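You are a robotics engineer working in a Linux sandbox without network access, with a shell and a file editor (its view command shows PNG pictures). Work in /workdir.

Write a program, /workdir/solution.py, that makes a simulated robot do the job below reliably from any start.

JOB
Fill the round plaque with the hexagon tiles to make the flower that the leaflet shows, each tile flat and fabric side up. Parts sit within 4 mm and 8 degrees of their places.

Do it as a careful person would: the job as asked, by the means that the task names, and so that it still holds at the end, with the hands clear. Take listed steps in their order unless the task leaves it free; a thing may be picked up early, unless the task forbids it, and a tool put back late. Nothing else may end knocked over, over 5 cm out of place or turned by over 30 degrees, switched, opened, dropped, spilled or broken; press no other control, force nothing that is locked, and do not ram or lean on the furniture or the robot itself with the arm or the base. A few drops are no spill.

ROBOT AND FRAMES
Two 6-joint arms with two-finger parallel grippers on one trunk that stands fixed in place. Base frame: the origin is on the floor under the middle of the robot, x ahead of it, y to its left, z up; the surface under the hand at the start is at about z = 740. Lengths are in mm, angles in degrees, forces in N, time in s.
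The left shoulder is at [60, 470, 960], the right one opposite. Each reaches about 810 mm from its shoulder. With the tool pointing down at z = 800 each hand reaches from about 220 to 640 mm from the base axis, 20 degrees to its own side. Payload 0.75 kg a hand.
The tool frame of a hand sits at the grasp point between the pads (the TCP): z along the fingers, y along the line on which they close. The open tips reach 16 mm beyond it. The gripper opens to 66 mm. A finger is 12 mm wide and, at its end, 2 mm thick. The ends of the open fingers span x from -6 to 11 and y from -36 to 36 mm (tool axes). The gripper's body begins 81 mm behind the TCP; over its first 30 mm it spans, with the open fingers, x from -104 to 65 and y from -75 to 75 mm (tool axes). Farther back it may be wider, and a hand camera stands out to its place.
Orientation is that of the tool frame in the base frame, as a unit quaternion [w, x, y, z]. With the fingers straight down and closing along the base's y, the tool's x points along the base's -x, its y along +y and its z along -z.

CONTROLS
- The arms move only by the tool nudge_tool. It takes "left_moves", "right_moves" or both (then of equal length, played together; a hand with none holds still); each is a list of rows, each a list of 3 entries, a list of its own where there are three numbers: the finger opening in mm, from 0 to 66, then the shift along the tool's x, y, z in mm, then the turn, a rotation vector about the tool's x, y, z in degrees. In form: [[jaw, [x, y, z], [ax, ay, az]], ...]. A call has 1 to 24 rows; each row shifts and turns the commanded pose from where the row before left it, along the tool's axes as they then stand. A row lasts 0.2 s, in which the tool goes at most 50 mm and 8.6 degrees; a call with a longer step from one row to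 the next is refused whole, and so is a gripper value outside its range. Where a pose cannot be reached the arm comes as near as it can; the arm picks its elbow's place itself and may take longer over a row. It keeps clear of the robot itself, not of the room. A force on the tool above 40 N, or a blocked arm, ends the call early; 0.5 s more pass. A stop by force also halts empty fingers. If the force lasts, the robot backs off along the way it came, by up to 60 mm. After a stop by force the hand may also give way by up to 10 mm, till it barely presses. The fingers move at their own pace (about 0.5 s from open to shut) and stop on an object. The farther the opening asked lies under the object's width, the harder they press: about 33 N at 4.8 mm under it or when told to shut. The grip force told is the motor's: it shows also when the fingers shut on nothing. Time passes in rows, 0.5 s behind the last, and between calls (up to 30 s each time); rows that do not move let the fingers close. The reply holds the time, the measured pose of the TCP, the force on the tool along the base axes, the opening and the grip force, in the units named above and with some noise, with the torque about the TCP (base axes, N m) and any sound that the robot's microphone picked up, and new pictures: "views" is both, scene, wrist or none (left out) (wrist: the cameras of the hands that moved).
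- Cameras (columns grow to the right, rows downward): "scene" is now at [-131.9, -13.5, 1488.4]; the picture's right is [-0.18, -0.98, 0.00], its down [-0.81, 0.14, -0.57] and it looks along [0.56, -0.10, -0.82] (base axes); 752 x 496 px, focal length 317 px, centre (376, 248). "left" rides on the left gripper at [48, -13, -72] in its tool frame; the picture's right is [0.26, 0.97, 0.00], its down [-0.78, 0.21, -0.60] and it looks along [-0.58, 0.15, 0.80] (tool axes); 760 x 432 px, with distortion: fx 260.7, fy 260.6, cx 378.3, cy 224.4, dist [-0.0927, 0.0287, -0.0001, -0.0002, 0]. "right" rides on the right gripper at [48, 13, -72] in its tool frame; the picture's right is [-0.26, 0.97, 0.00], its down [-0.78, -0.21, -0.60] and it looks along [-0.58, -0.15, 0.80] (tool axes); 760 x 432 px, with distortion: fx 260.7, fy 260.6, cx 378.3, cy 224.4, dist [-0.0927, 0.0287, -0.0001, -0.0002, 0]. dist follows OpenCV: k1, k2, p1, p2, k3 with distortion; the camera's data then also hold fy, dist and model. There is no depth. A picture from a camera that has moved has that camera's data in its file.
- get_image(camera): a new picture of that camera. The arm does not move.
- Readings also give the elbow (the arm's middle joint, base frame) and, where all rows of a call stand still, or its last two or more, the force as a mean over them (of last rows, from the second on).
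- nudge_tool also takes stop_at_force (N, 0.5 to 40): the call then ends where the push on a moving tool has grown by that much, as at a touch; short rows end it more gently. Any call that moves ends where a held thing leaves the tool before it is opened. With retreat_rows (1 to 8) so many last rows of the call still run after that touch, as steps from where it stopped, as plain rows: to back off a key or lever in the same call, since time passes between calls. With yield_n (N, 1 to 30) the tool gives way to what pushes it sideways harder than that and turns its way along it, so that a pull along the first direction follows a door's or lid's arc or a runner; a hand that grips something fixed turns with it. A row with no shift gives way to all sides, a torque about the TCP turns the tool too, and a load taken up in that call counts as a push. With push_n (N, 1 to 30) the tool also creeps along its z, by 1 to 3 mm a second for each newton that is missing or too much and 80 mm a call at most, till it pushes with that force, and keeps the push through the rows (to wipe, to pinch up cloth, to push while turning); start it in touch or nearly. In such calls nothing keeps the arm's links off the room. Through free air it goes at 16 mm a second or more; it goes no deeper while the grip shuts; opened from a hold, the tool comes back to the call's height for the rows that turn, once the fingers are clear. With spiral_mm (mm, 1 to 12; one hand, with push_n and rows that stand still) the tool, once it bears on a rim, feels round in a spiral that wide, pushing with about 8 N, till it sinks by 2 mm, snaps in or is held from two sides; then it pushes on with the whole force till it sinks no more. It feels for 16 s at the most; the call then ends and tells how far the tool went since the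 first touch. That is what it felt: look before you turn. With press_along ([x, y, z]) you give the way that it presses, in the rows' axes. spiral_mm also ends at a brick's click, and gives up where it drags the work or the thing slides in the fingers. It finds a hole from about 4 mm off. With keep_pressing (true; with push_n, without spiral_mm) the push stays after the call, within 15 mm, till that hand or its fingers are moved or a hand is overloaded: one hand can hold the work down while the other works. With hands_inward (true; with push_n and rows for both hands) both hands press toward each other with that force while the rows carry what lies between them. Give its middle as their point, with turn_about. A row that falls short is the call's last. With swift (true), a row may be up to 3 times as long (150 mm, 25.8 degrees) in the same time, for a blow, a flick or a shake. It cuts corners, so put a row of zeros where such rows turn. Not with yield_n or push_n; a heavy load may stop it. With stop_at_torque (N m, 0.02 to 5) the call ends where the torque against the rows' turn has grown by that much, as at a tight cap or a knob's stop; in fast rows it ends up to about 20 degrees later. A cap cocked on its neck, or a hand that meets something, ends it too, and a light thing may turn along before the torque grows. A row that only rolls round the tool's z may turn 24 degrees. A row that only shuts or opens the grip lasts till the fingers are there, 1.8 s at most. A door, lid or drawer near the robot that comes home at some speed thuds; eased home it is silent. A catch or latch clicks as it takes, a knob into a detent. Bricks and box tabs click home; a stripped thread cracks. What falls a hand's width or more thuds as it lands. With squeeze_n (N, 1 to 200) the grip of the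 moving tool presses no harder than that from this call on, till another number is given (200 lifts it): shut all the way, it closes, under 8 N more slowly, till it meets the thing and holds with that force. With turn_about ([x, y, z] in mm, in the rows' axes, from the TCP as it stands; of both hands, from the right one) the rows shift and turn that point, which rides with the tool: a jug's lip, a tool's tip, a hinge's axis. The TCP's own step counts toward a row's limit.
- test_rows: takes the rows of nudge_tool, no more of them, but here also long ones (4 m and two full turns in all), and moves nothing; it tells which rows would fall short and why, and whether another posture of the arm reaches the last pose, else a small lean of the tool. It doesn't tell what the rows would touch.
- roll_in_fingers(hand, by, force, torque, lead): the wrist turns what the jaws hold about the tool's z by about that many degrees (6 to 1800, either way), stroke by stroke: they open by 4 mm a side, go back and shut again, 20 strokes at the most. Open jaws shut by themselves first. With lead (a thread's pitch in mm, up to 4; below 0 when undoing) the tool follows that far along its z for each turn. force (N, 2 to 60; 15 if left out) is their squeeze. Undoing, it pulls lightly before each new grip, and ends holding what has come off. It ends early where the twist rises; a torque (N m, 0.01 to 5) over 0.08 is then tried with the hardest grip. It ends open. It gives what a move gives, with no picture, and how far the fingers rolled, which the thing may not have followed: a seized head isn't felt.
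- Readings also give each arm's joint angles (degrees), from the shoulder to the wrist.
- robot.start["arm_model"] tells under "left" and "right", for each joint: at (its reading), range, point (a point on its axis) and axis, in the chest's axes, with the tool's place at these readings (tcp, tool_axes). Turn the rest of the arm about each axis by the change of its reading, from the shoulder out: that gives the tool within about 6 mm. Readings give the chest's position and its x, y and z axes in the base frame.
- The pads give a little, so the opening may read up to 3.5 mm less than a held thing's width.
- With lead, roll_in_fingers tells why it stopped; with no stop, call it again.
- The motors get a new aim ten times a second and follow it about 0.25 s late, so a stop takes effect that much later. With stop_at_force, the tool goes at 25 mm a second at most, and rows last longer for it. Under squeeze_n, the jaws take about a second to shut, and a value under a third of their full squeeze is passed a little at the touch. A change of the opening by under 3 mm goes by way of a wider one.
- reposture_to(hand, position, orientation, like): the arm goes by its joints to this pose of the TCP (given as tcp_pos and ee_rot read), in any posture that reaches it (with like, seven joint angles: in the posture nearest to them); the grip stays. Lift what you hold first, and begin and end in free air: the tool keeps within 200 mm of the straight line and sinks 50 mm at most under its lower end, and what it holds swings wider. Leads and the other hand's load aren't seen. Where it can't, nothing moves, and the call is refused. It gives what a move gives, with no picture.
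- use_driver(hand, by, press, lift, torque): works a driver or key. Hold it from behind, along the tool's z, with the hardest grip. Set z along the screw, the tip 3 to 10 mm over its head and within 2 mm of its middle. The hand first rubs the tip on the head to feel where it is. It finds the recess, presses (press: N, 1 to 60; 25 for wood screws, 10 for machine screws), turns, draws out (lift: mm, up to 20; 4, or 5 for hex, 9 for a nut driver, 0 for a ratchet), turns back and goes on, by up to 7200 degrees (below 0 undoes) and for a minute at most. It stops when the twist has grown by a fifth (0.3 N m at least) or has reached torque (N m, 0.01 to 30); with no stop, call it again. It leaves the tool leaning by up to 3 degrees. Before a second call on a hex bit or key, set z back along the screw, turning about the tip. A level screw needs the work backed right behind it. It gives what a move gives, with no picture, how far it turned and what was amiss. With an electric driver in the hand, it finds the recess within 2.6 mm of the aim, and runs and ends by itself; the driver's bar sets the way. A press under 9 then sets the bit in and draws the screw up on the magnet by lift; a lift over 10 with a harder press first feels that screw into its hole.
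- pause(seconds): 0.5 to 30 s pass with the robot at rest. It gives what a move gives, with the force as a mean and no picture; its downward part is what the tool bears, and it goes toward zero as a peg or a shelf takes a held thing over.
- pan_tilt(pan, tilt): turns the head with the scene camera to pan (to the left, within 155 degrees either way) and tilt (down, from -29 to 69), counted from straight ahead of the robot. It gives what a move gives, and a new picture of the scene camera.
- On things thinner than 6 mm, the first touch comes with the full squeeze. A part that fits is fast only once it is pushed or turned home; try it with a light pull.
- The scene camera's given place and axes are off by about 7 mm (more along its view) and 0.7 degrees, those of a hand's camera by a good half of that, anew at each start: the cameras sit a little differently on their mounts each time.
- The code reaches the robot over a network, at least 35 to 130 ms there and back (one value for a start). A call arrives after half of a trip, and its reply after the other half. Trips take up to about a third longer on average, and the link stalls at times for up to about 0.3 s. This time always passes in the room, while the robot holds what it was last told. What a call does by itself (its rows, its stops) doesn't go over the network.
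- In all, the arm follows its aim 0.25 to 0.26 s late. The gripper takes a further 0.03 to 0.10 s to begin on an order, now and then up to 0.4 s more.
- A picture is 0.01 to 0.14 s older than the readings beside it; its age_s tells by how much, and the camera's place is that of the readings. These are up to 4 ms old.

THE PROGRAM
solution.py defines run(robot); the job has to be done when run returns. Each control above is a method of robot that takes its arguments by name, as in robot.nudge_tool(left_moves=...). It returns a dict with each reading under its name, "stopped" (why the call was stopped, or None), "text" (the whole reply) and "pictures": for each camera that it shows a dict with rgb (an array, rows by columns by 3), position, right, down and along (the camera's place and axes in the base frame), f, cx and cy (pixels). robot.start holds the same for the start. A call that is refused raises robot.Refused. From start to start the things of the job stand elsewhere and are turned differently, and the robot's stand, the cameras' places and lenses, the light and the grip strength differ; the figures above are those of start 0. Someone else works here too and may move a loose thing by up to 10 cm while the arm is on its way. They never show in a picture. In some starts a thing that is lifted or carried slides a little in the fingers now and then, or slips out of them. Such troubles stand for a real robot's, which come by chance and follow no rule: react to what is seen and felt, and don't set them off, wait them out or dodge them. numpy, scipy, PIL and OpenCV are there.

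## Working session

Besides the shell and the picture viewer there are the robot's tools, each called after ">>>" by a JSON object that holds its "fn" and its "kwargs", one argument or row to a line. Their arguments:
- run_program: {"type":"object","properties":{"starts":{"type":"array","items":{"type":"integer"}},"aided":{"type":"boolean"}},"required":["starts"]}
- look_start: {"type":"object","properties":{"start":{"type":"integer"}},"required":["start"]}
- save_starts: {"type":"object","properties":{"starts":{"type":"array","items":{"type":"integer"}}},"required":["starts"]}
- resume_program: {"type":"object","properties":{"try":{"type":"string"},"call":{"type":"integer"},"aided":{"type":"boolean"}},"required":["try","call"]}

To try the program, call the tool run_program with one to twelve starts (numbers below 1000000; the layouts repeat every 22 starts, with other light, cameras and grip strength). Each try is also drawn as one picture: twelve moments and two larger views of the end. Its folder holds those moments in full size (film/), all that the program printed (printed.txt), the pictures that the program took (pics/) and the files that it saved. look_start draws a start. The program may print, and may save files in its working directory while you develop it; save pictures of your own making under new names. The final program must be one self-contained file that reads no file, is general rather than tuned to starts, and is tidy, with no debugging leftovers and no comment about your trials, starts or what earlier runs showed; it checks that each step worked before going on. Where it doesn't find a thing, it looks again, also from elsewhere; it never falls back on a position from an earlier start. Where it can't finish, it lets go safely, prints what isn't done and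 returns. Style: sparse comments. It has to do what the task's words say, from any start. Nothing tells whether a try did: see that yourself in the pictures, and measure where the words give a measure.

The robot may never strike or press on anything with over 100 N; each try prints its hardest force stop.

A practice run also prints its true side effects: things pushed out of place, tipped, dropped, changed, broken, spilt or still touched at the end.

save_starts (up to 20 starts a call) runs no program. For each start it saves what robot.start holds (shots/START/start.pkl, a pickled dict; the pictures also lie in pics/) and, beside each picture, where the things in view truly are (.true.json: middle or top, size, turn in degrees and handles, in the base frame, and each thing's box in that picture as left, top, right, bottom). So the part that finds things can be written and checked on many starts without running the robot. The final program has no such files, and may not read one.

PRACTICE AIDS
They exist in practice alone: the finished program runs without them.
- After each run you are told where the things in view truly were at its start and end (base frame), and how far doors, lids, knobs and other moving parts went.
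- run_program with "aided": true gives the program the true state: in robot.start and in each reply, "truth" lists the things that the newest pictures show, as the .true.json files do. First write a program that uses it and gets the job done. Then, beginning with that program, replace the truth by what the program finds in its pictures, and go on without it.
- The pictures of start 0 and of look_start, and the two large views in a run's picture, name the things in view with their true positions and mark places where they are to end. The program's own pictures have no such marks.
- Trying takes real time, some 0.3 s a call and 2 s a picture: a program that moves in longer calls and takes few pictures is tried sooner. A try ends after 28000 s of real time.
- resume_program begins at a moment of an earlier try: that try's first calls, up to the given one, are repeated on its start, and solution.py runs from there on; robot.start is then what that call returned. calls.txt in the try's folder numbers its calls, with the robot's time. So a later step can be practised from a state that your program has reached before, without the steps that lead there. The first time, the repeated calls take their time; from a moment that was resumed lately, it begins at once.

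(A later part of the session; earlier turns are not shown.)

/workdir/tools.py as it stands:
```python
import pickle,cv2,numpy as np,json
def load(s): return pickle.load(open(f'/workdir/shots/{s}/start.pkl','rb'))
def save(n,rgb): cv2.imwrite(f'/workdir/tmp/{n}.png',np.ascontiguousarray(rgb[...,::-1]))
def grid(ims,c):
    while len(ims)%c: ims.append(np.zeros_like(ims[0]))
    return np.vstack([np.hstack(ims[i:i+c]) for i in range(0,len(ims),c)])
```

View /workdir/tmp/l.png

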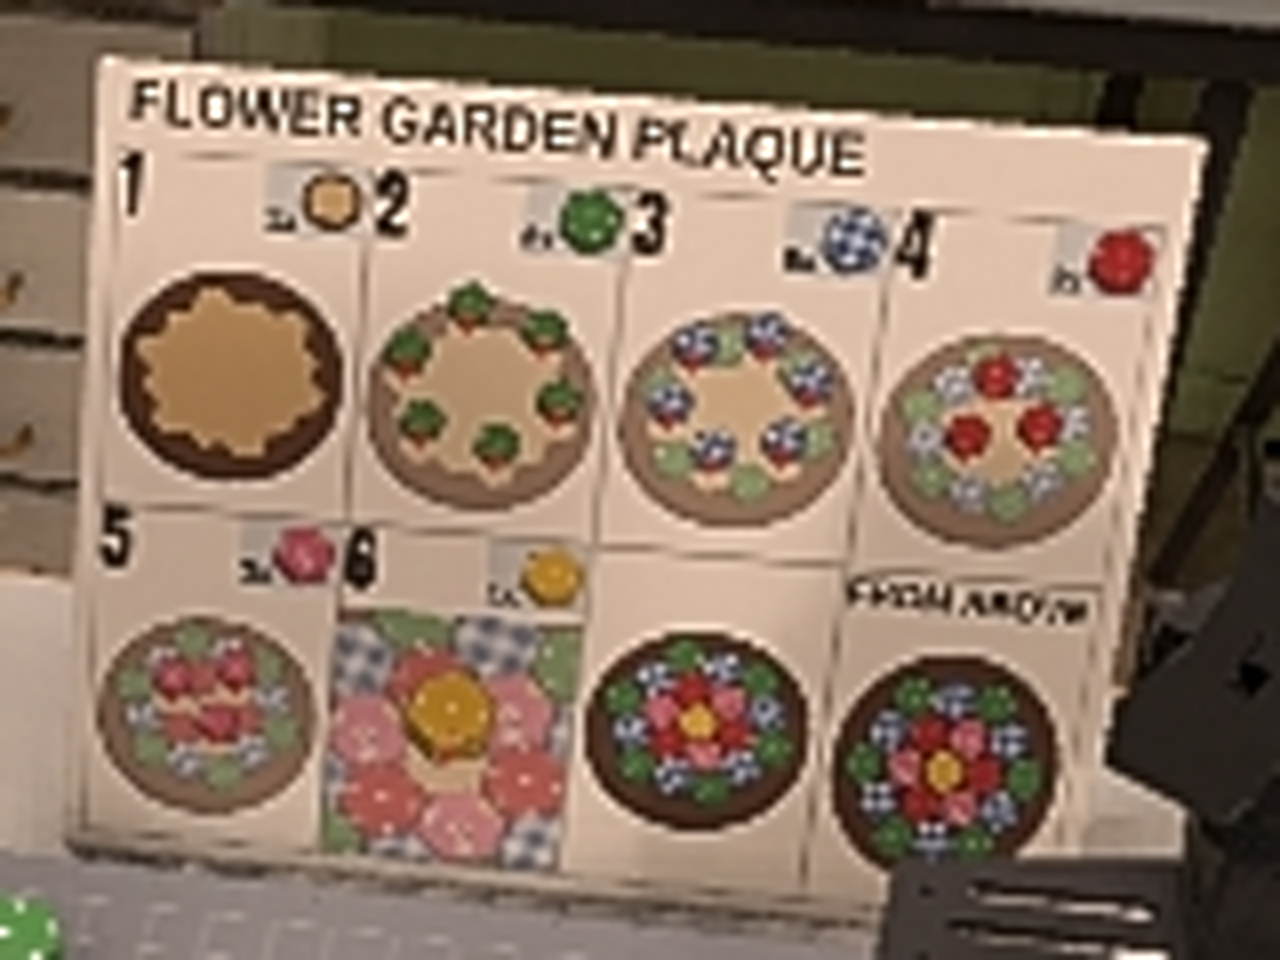

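View /workdir/tmp/g0.png

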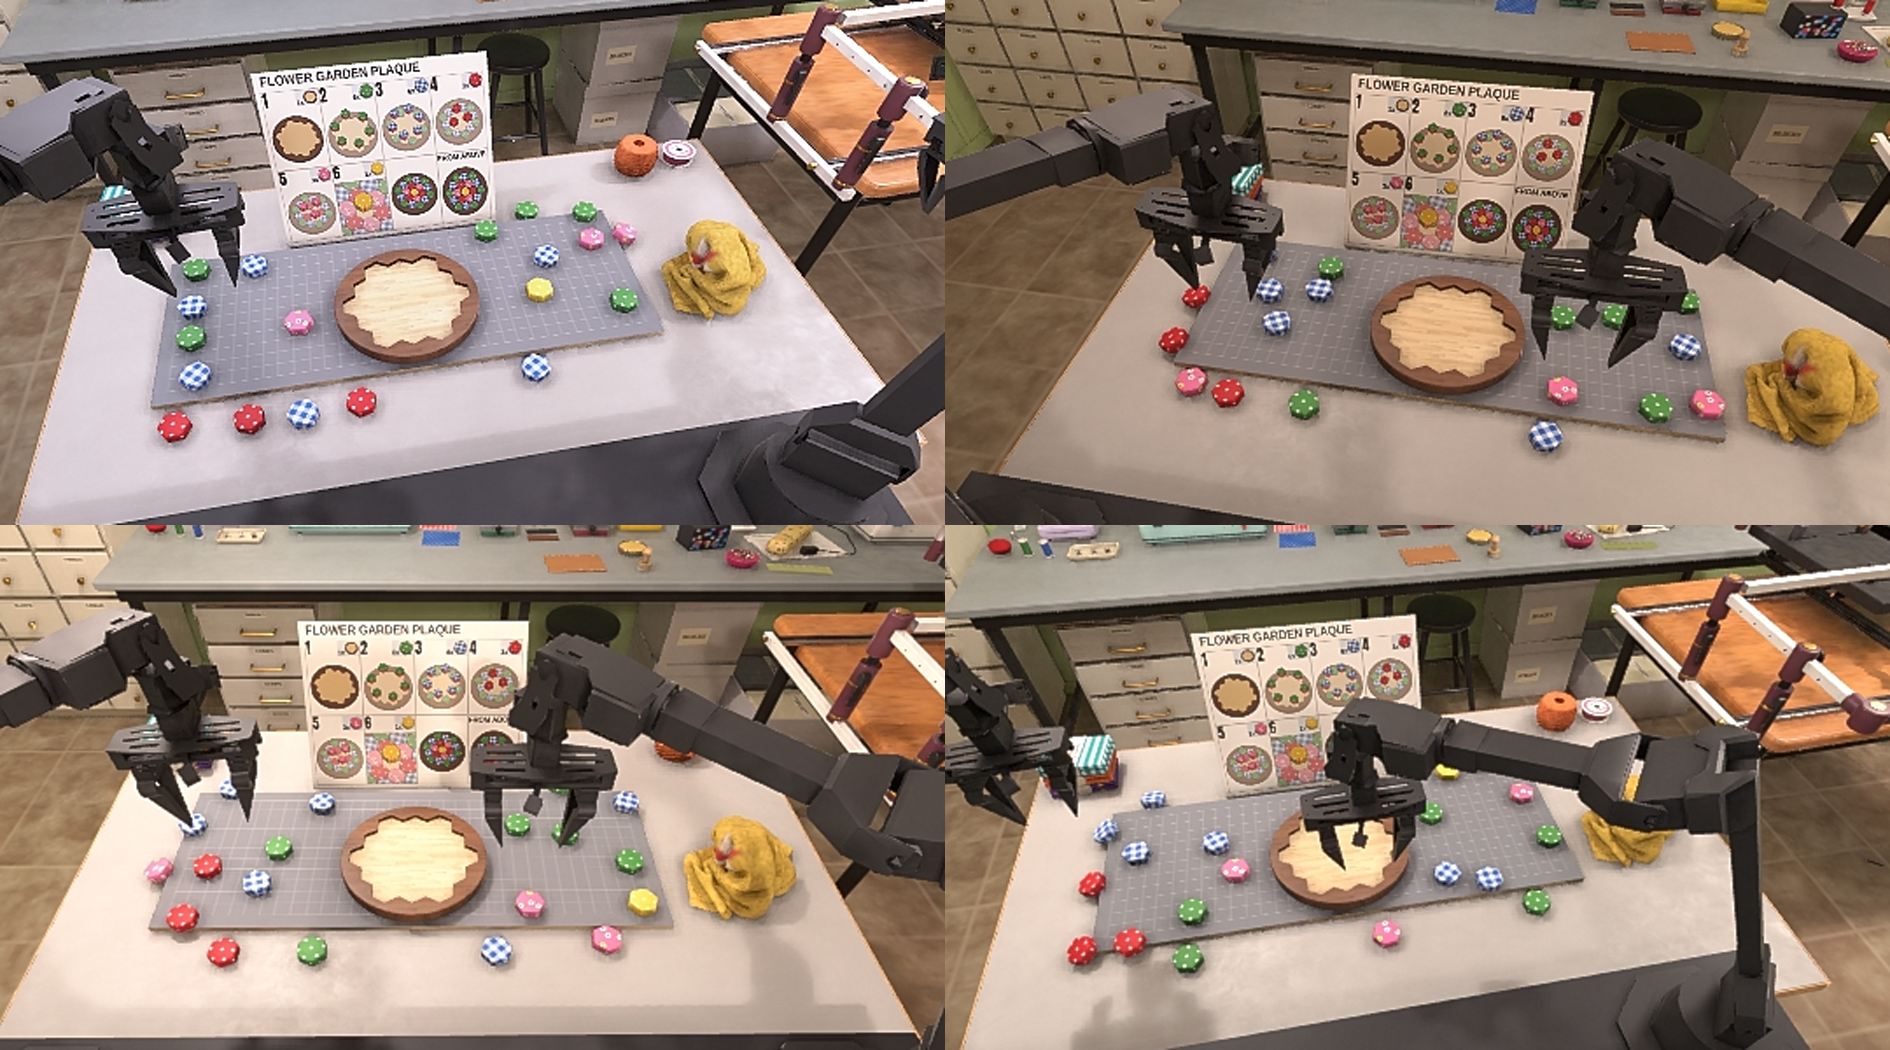

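View /workdir/tmp/g1.png

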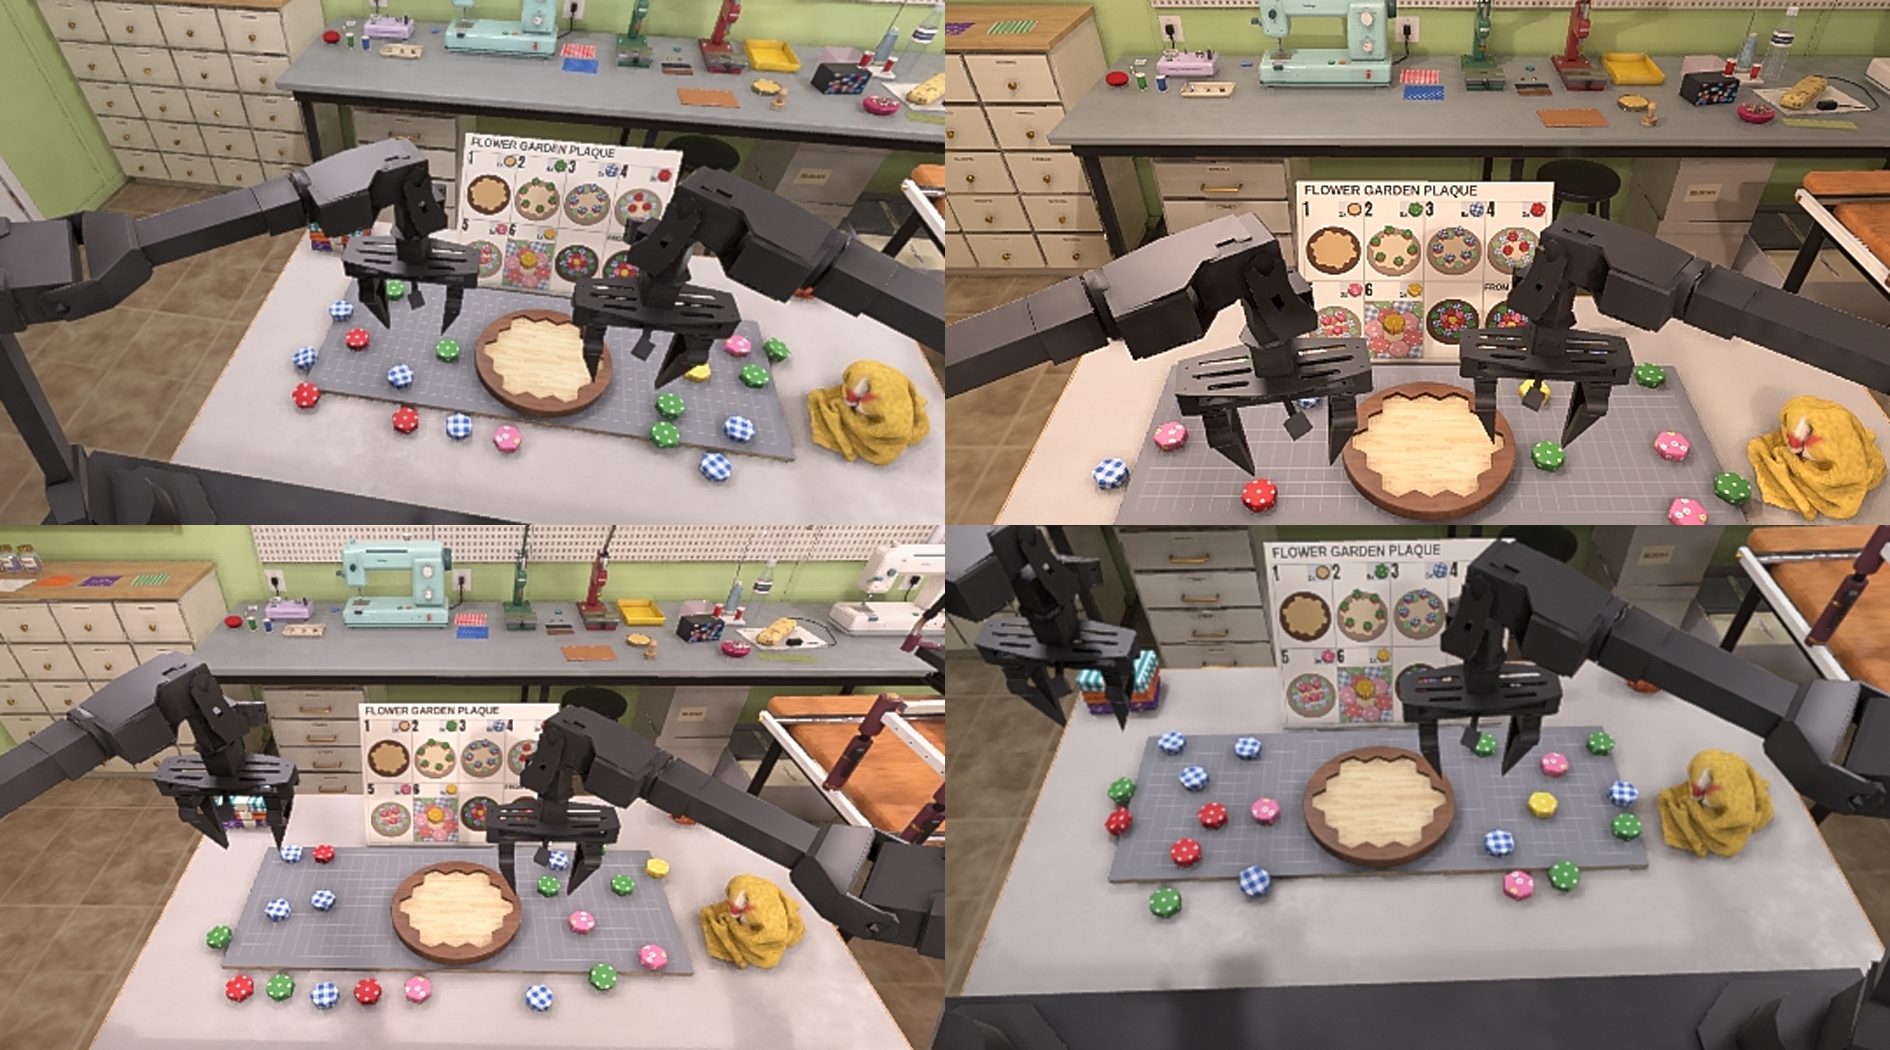

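View /workdir/tmp/g2.png

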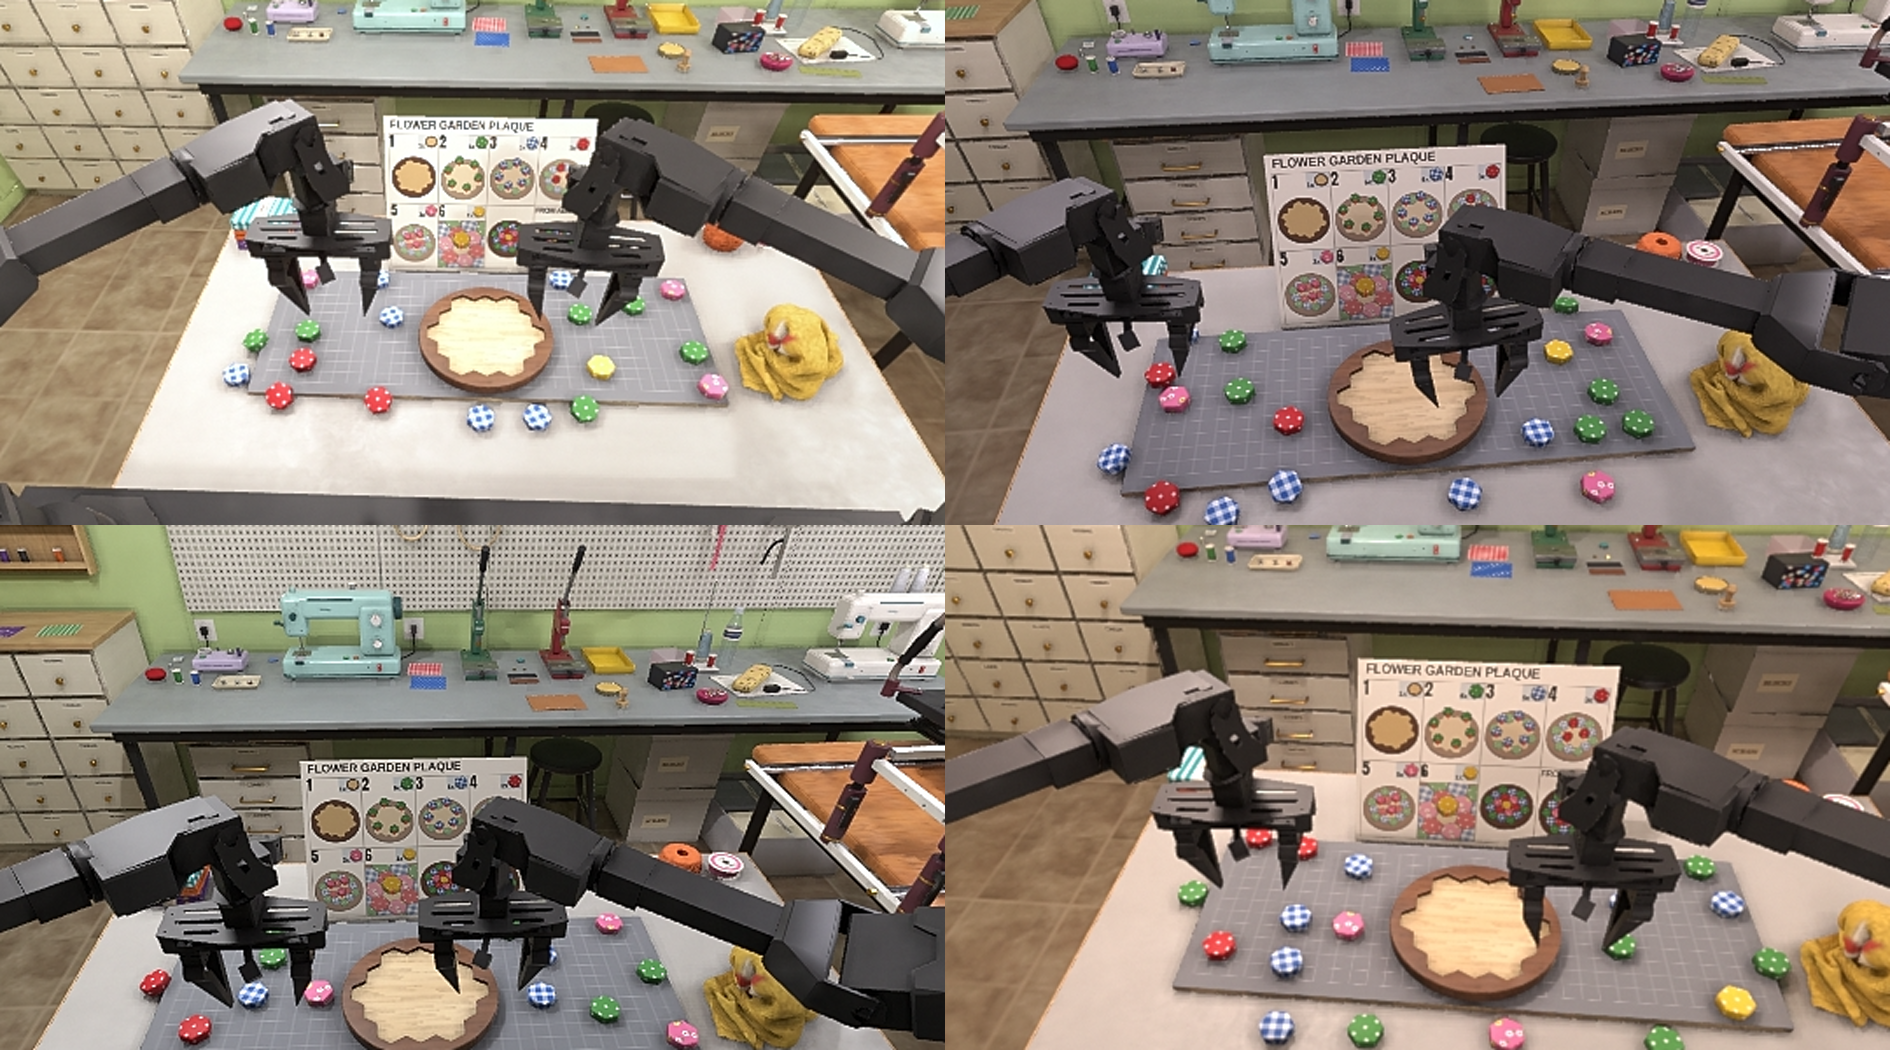

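View /workdir/tmp/g3.png

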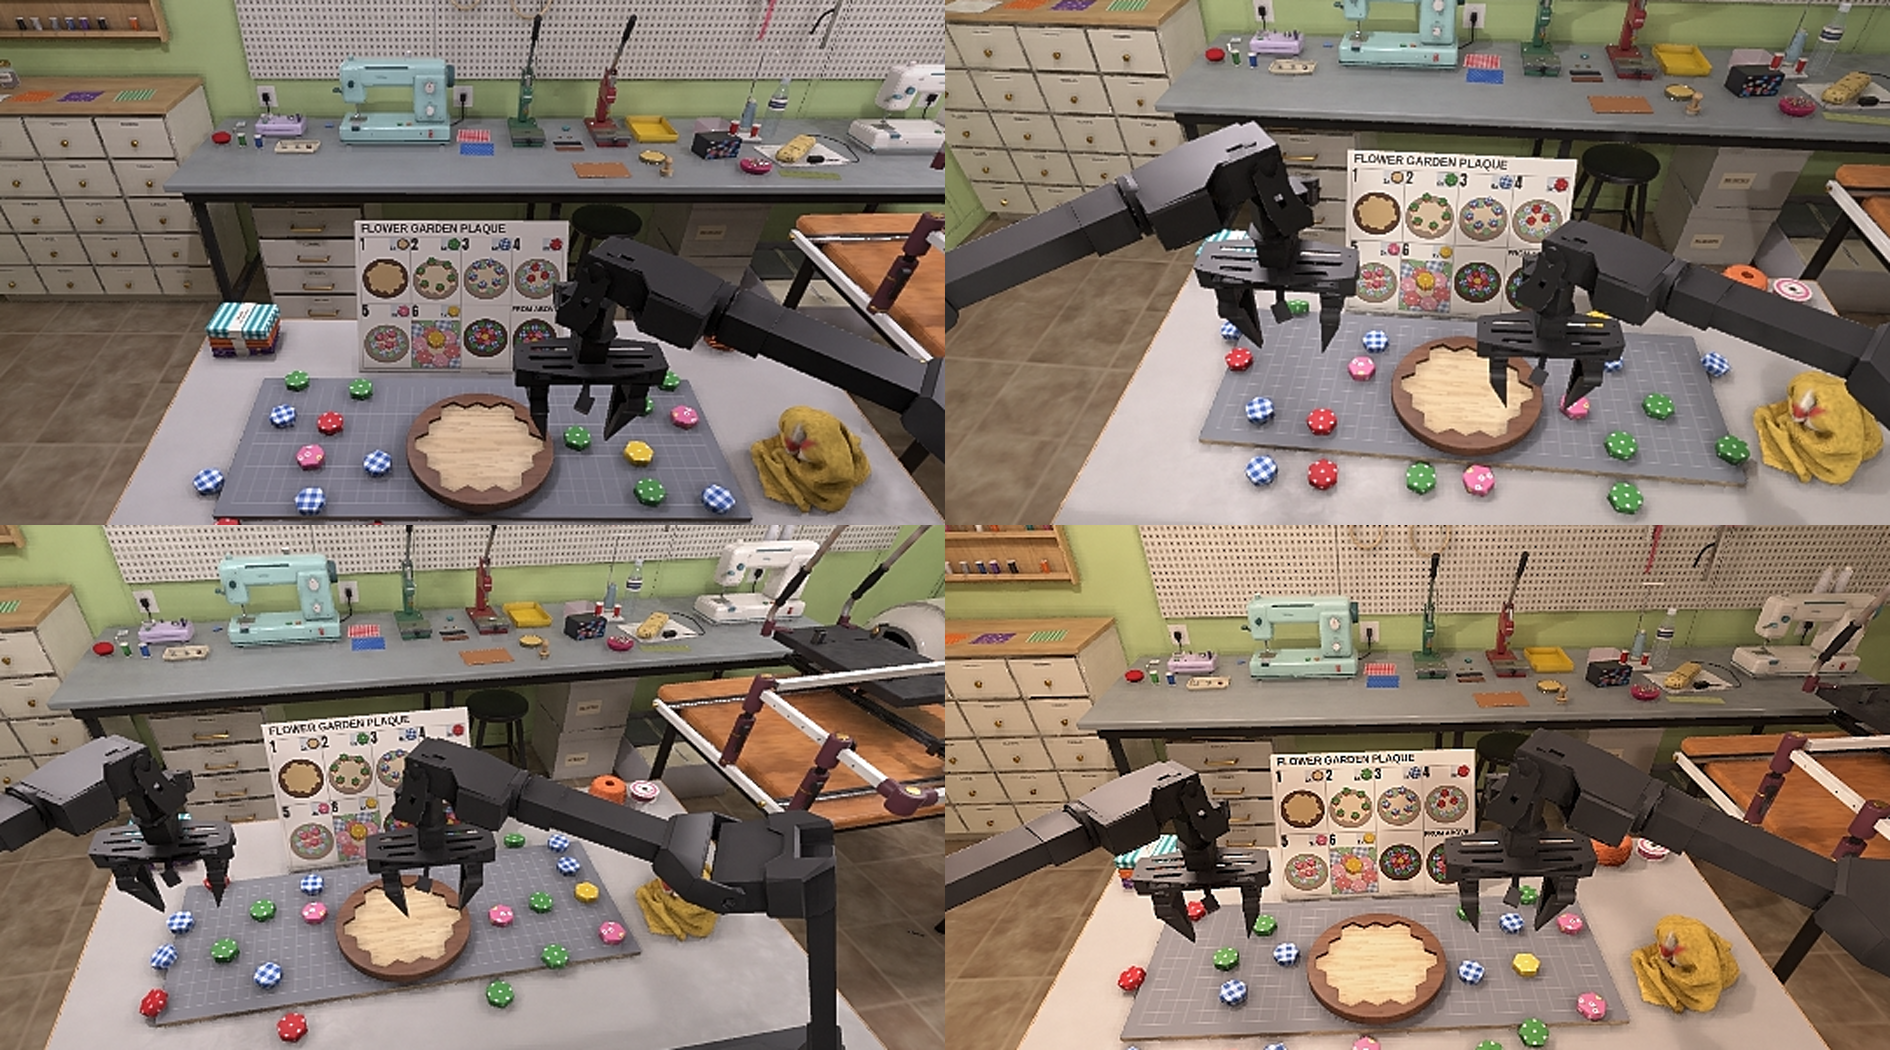

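View /workdir/tmp/g4.png

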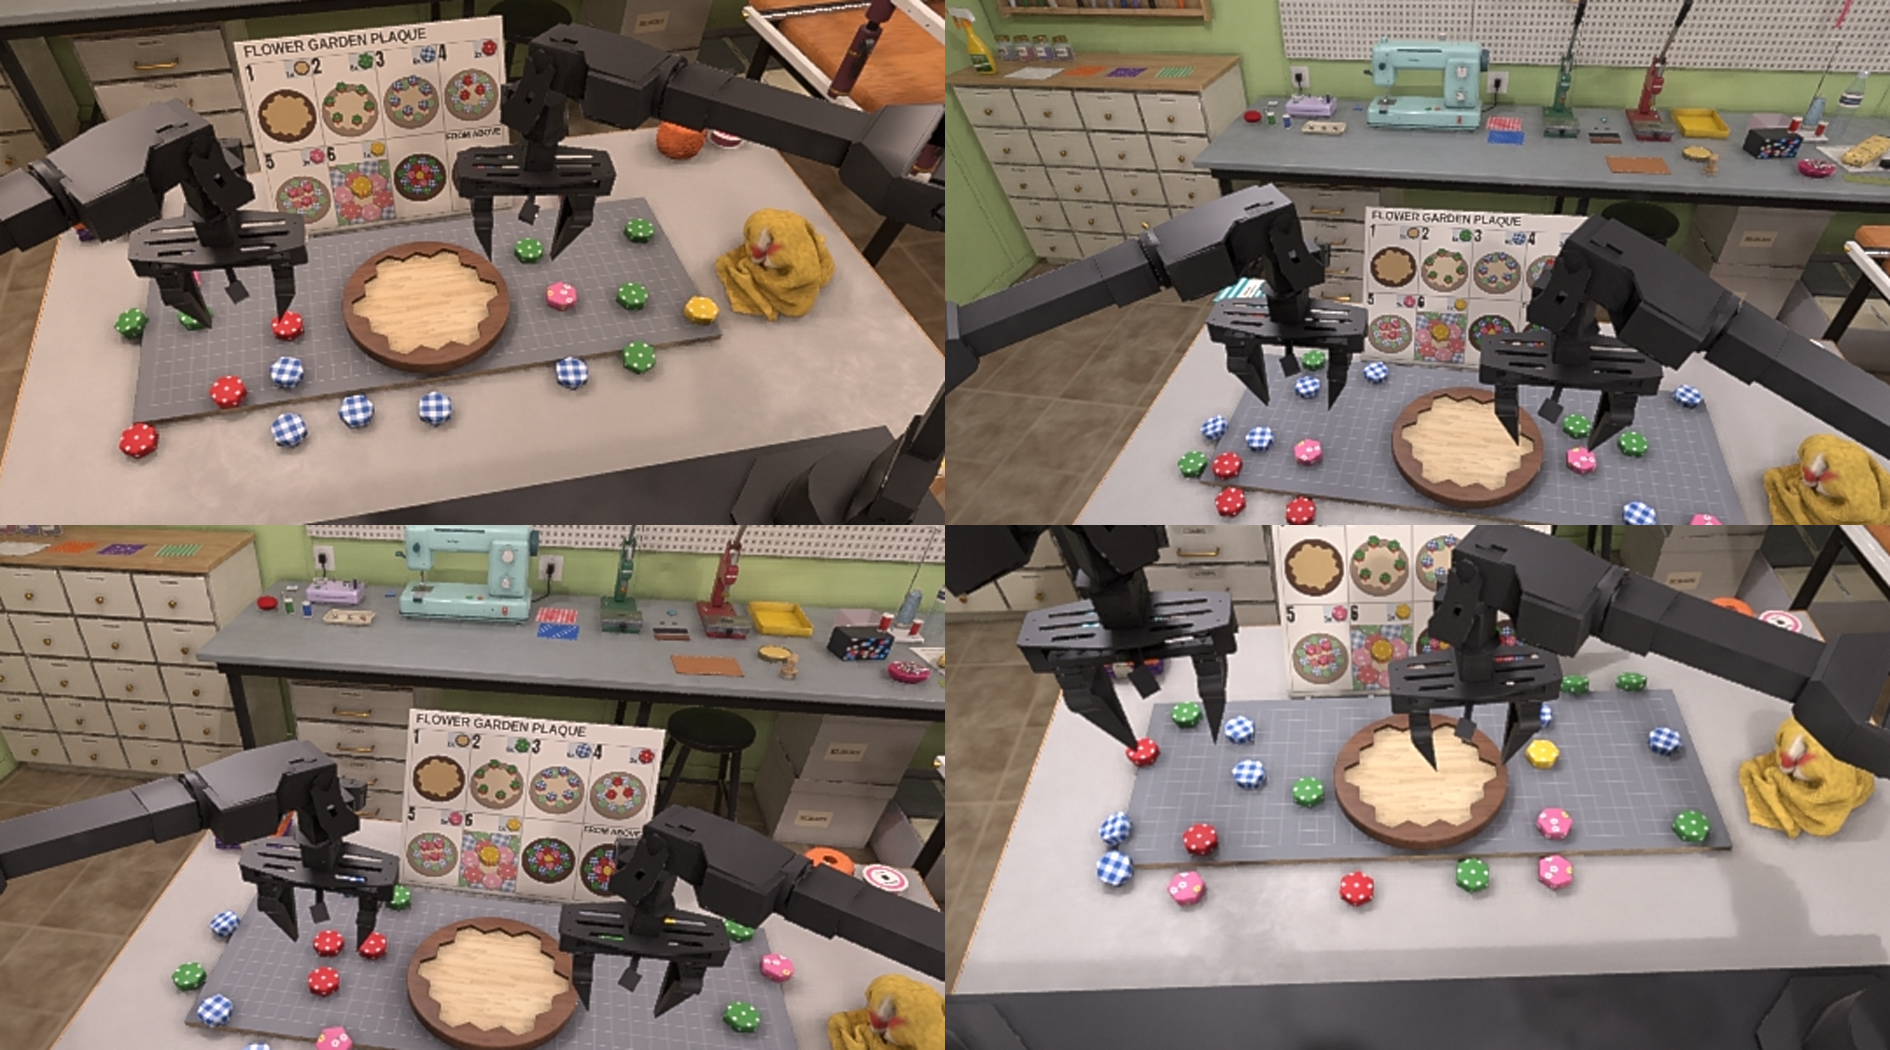

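```bash
cd /workdir; cat >> tools.py <<'E'
def proj(p,P):
    P=np.asarray(P,float)-p['position']
    x,y,z=P@p['right'],P@p['down'],P@p['along']
    x=x/z;y=y/z
    if 'dist' in p:
        k1,k2,p1,p2,k3=p['dist'];r=x*x+y*y;g=1+k1*r+k2*r*r+k3*r**3
        x,y=x*g+2*p1*x*y+p2*(r+2*x*x),y*g+p1*(r+2*y*y)+2*p2*x*y
    return np.stack([p['f']*x+p['cx'],p.get('fy',p['f'])*y+p['cy']],-1)
def top(p,z,x0,x1,y0,y1,s):
    X,Y=np.meshgrid(np.arange(x1,x0,-s),np.arange(y1,y0,-s),indexing='ij')
    uv=proj(p,np.stack([X,Y,X*0+z],-1)).astype(np.float32)
    return cv2.remap(p['rgb'],uv[...,0],uv[...,1],cv2.INTER_CUBIC)
E
python3 -c "
from tools import *
ims=[]
for s in range(20):
    d=load(s);p=d['pictures']['scene']
    print(s,p['position'],p['f'],d['head pan, tilt'],d['left_tcp_pos'],d['right_tcp_pos'],d['pictures']['left']['f'],d['pictures']['right']['f'],d['pictures']['left']['cx'],d['pictures']['left']['cy'],d['pictures']['left']['dist'][:2])
    im=top(p,765,380,740,-180,180,1.0)
    for k in range(0,360,20):
        im[k,::4]=(0,255,255) if (740-k)%100==0 else im[k,::4]
        im[::4,k]=(0,255,255) if (180-k)%100==0 else im[::4,k]
    ims.append(im)
save('a',grid(ims,5))
"
```

```text
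0 [-131.9  -13.5 1488.4] 317.2 [-10.1, 55.4] [367.3, 198.4, 1042.8] [325.2, -717.6, 1055.6] 260.7 260.7 378.3 224.4 [-0.0927  0.0287]
1 [-126.2   14.  1495.5] 350.2 [9.8, 50.3] [375.1, 305.0, 1019.2] [339.5, -94.3, 1019.0] 260.7 260.7 378.3 224.4 [-0.0927  0.0287]
2 [-1.2640e+02 -9.0000e-01  1.4935e+03] 322.2 [-0.7, 51.6] [368.9, 265.0, 1043.2] [338.0, -99.5, 1030.8] 260.7 260.7 378.3 224.4 [-0.0927  0.0287]
3 [-129.4  -14.5 1490.4] 307.3 [-10.6, 53.5] [474.5, 341.5, 999.6] [344.2, -73.3, 965.7] 260.7 260.7 378.3 224.4 [-0.0927  0.0287]
4 [-127.3   14.4 1494.2] 294.1 [10.2, 51.2] [325.2, 137.4, 1045.9] [265.6, -113.0, 1065.7] 260.7 260.7 378.3 224.4 [-0.0927  0.0287]
5 [-1.1850e+02 -7.0000e-01  1.5058e+03] 381.2 [-0.5, 43.4] [271.2, 99.2, 1065.0] [329.0, -127.9, 1026.1] 260.7 260.7 378.3 224.4 [-0.0927  0.0287]
6 [-122.6    2.1 1498.9] 285.9 [1.4, 47.9] [364.3, 260.7, 1095.4] [336.8, -103.1, 1043.2] 260.7 260.7 378.3 224.4 [-0.0927  0.0287]
7 [-133.3   -2.7 1485.6] 328.1 [-2.1, 57.5] [431.6, 333.3, 1044.6] [336.8, -103.5, 1046.9] 260.7 260.7 378.3 224.4 [-0.0927  0.0287]
8 [-127.5    2.2 1492.2] 293.4 [1.6, 52.6] [320.4, 147.8, 1065.9] [324.9, -137.9, 1058.6] 260.7 260.7 378.3 224.4 [-0.0927  0.0287]
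9 [-121.4   -9.5 1501.6] 353.7 [-6.4, 46.1] [398.3, 217.1, 1011.9] [326.0, -132.6, 1003.8] 260.7 260.7 378.3 224.4 [-0.0927  0.0287]
10 [-116.6   -4.1 1509.4] 336.6 [-2.6, 41.0] [314.1, 162.4, 1039.1] [342.3, -82.4, 1017.7] 260.7 260.7 378.3 224.4 [-0.0927  0.0287]
11 [-121.5    8.7 1501.2] 373.7 [5.8, 46.4] [361.9, 208.3, 1031.3] [328.1, -128.4, 1006.6] 260.7 260.7 378.3 224.4 [-0.0927  0.0287]
12 [-1.1810e+02  2.0000e-01  1.5063e+03] 317.6 [0.2, 43.0] [316.5, 727.2, 1055.8] [324.6, -138.3, 1048.7] 260.7 260.7 378.3 224.4 [-0.0927  0.0287]
13 [-122.     9.2 1500.6] 330.3 [6.2, 46.7] [312.2, 166.2, 1085.9] [333.8, -110.8, 993.9] 260.7 260.7 378.3 224.4 [-0.0927  0.0287]
14 [-122.5  -15.9 1501.5] 292.0 [-10.7, 46.2] [407.0, 232.9, 1023.2] [343.7, -78.3, 1021.1] 260.7 260.7 378.3 224.4 [-0.0927  0.0287]
15 [-117.7   -3.  1507.3] 308.5 [-1.9, 42.4] [369.7, 195.2, 1035.3] [314.3, -160.2, 1091.2] 260.7 260.7 378.3 224.4 [-0.0927  0.0287]
16 [-130.7  -14.  1489.8] 367.1 [-10.5, 54.3] [333.7, 115.5, 1013.6] [371.8, -189.1, 1019.4] 260.7 260.7 378.3 224.4 [-0.0927  0.0287]
17 [-118.9   12.8 1506.8] 325.7 [8.3, 42.7] [301.2, 184.8, 1085.5] [277.5, -77.9, 1089.1] 260.7 260.7 378.3 224.4 [-0.0927  0.0287]
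18 [-119.1   15.7 1507.2] 378.6 [10.1, 42.5] [355.4, 219.1, 1018.4] [338.4, -97.4, 991.7] 260.7 260.7 378.3 224.4 [-0.0927  0.0287]
19 [-133.2   -1.8 1485.7] 370.4 [-1.4, 57.5] [298.9, 188.0, 1092.7] [342.6, -83.1, 1007.1] 260.7 260.7 378.3 224.4 [-0.0927  0.0287]
```

View /workdir/tmp/a.png

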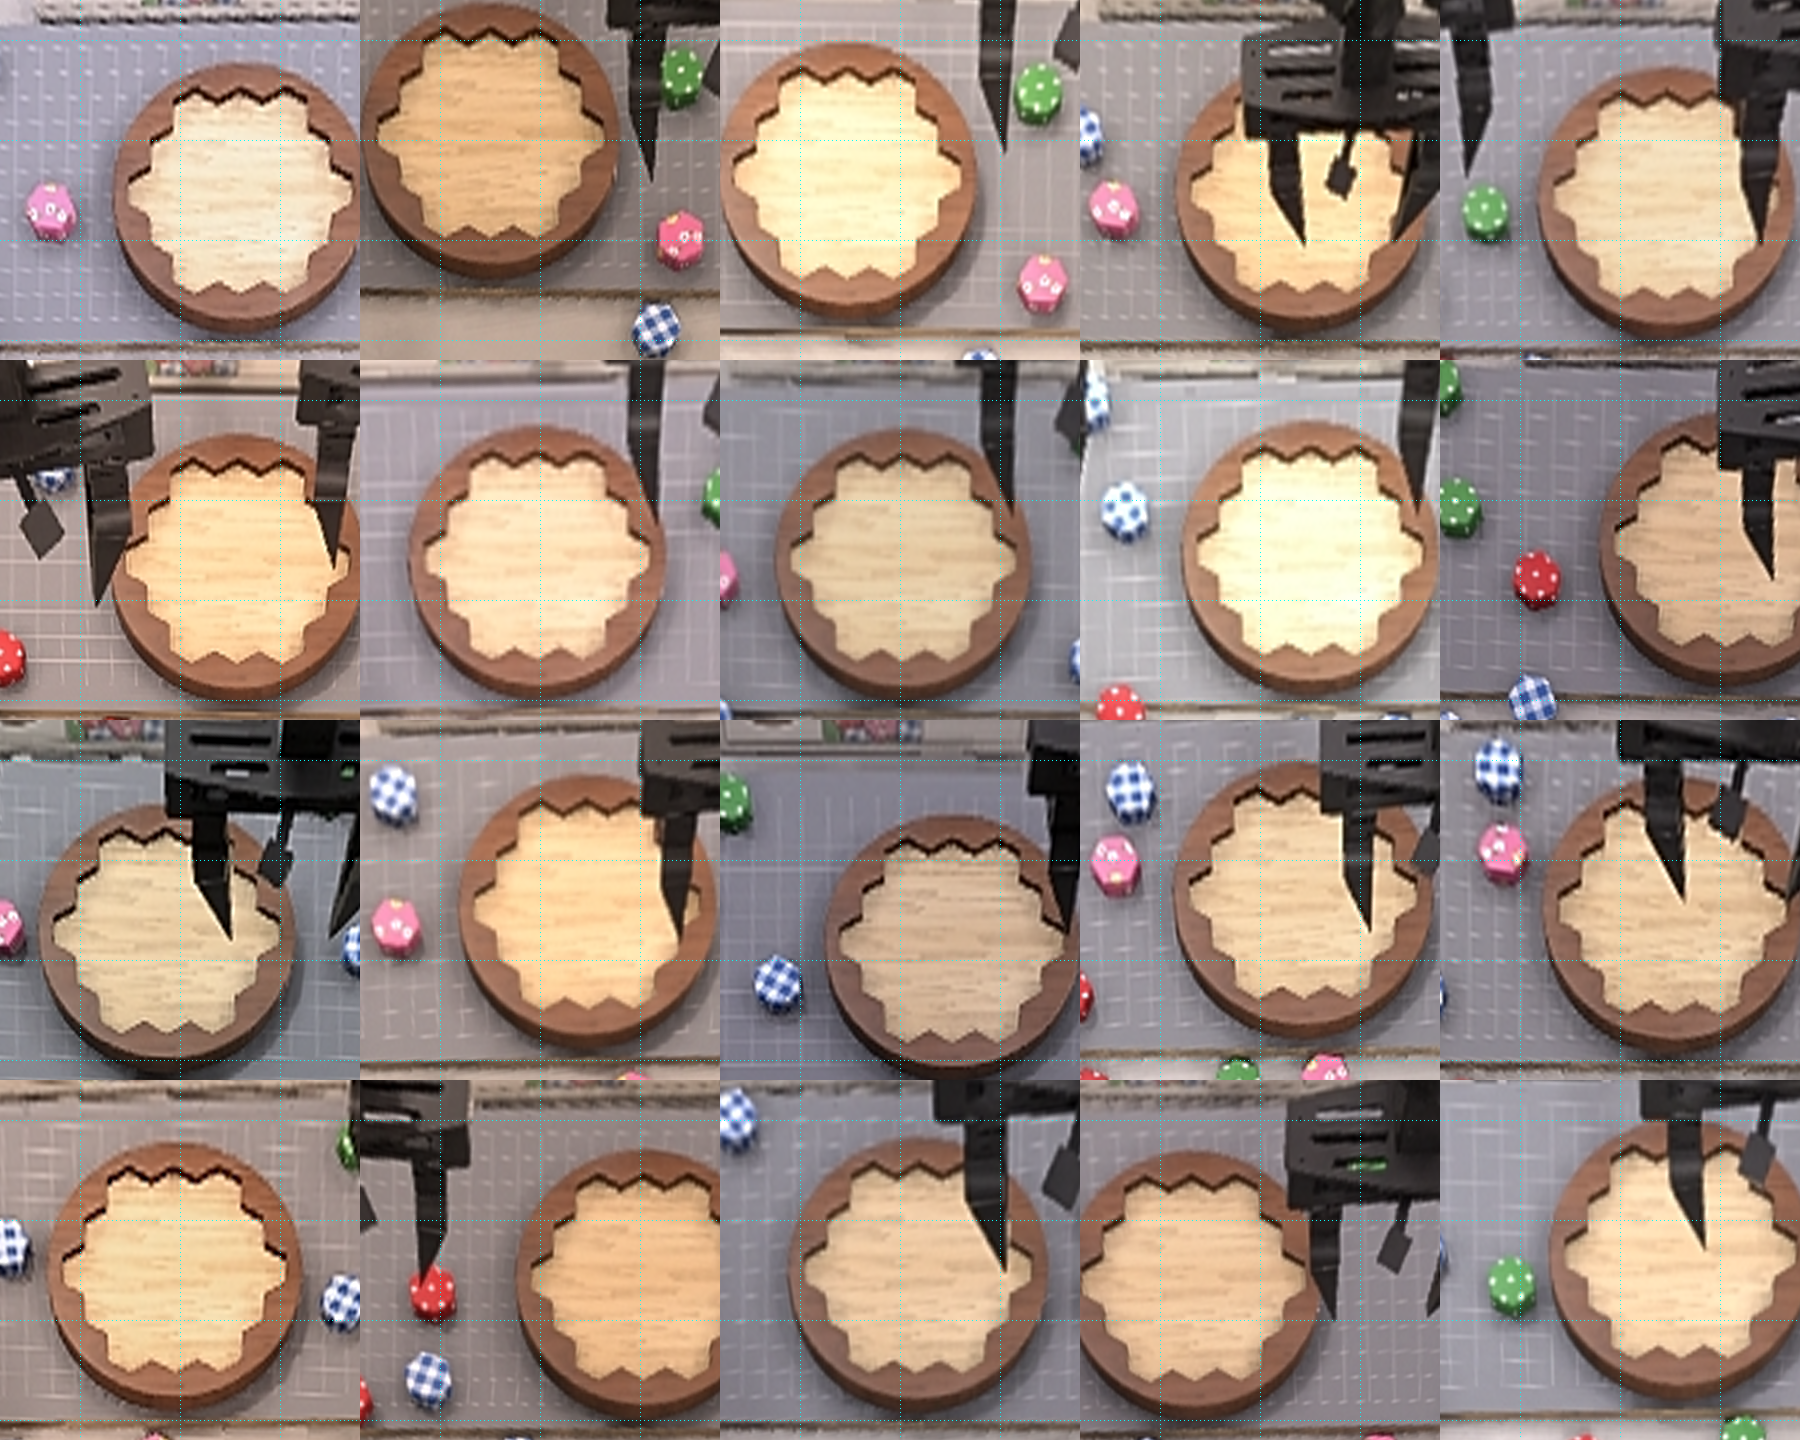

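```bash
cd /workdir; df -h . | tail -1; mkdir -p src; cat > src/base.py <<'E'
import pickle, numpy as np, cv2
from scipy.spatial.transform import Rotation as Rot
np.set_printoptions(precision=2,suppress=True,linewidth=200)
def rot(q): return Rot.from_quat([q[1],q[2],q[3],q[0]]).as_matrix()
def quat(R):
    q=Rot.from_matrix(R).as_quat(); return [float(q[3]),float(q[0]),float(q[1]),float(q[2])]
def attitude(head,lean):
    h,l=np.radians([head,lean])
    z=np.array([np.sin(l)*np.cos(h),np.sin(l)*np.sin(h),-np.cos(l)])
    x=np.array([np.cos(l)*np.cos(h),np.cos(l)*np.sin(h),np.sin(l)])
    return np.column_stack([x,np.cross(z,x),z])
class Log:
    def __init__(s,robot):
        s.r=robot; s.start=robot.start; s.Refused=robot.Refused; s.log=[('start',{},robot.start,'')]; s.tag=''
    def __getattr__(s,n):
        def f(**k):
            r=getattr(s.r,n)(**k); s.log.append((n,k,r,s.tag)); return r
        return f
    def dump(s): pickle.dump(s.log,open('log.pkl','wb'))
class Arm:
    def __init__(s,robot,side):
        s.robot,s.side=robot,side; s.take(robot.start); s.cp,s.cR=s.p.copy(),s.R.copy(); s.jaw=66
    def take(s,r):
        s.r=r; s.p=np.array(r[s.side+'_tcp_pos']); s.R=rot(r[s.side+'_ee_rot']); s.q=np.array(r[s.side+'_joint angles'])
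    def show(s,t=''):
        r=s.r
        print(len(s.robot.log)-1,t,r['time_s'],'cmd',s.cp,'err',s.p-s.cp,np.degrees(Rot.from_matrix(s.cR.T@s.R).as_rotvec()),'q',s.q[[0,1,3,4,5,6]],'F',r[s.side+'_wrist_force'],r[s.side+'_gripper_width'],r[s.side+'_gripper_force'],r['stopped'])
    def repost(s,p,R):
        s.take(s.robot.reposture_to(hand=s.side,position=[float(v) for v in p],orientation=quat(R))); s.cp,s.cR=np.array(p,float),R; s.show('repost')
    def go(s,p=None,R=None,jaw=None,step=40,hold=0,**k):
        p=s.cp if p is None else np.array(p,float); R=s.cR if R is None else R
        if jaw is not None: s.jaw=jaw
        rv=Rot.from_matrix(s.cR.T@R).as_rotvec()
        n=int(max(1,np.ceil(np.linalg.norm(p-s.cp)/step),np.ceil(np.degrees(np.linalg.norm(rv))/8)))
        rows=[];c=s.cR
        for i in range(n):
            rows.append([s.jaw,(c.T@(p-s.cp)/n).tolist(),np.degrees(rv/n).tolist()]); c=c@Rot.from_rotvec(rv/n).as_matrix()
        rows+=[[s.jaw,[0,0,0],[0,0,0]]]*hold
        s.take(s.robot.nudge_tool(**{s.side+'_moves':rows},**k)); s.cp,s.cR=p,R; s.show(); return s.r
E
cat > src/ex1.py <<'E'
def run(robot):
    robot=Log(robot)
    try: main(robot)
    finally: robot.dump()
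def main(robot):
    L,R=Arm(robot,'left'),Arm(robot,'right')
    L.go([300,600,1050])
    r=robot.pan_tilt(pan=0,tilt=48); print(r['text'])
    R.go();R.go()
    R.go([380,-350,1000])
    R.repost([400,-220,1000],attitude(60,35)); print(R.r['text'])
    R.go();R.go()
    R.go([520,-90,950],views='both'); print(R.r['text']); print(R.r.get('truth'))
    R.go([540,-70,880],views='both'); print(R.r.get('truth'))
    R.go([540,-70,830],views='both'); print(R.r.get('truth'))
    R.go(jaw=44,hold=3,views='wrist')
    R.go(jaw=20,hold=3,views='wrist')
    R.go(jaw=0,hold=3,views='wrist')
    R.go(jaw=66,hold=3,views='wrist')
    for d in [(1,0,0),(-1,0,0),(0,1,0),(0,-1,0),(0,0,1),(0,0,-1)]:
        print(d)
        for i in range(6): R.go(R.cp+2*np.array(d))
    R.go([540,-290,900],views='wrist')
    R.go([550,-290,820],views='wrist');print(R.r.get('truth'))
    R.go([480,-430,820],views='wrist');print(R.r.get('truth'))
    R.go([372,-240,810],views='wrist');print(R.r.get('truth'))
    R.go([450,-200,980])
    print(robot.test_rows(right_moves=[[66,[0,0,300],[0,0,0]]])['text'])
    R.go([600,-100,1000],attitude(10,105),views='both')
    R.go([650,-150,900],attitude(10,95),views='both')
    R.go([450,-200,980],attitude(10,60))
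E
cat src/base.py src/ex1.py > solution.py
```

```text
/dev/vda        252G  1.5G   80G   2% /
```

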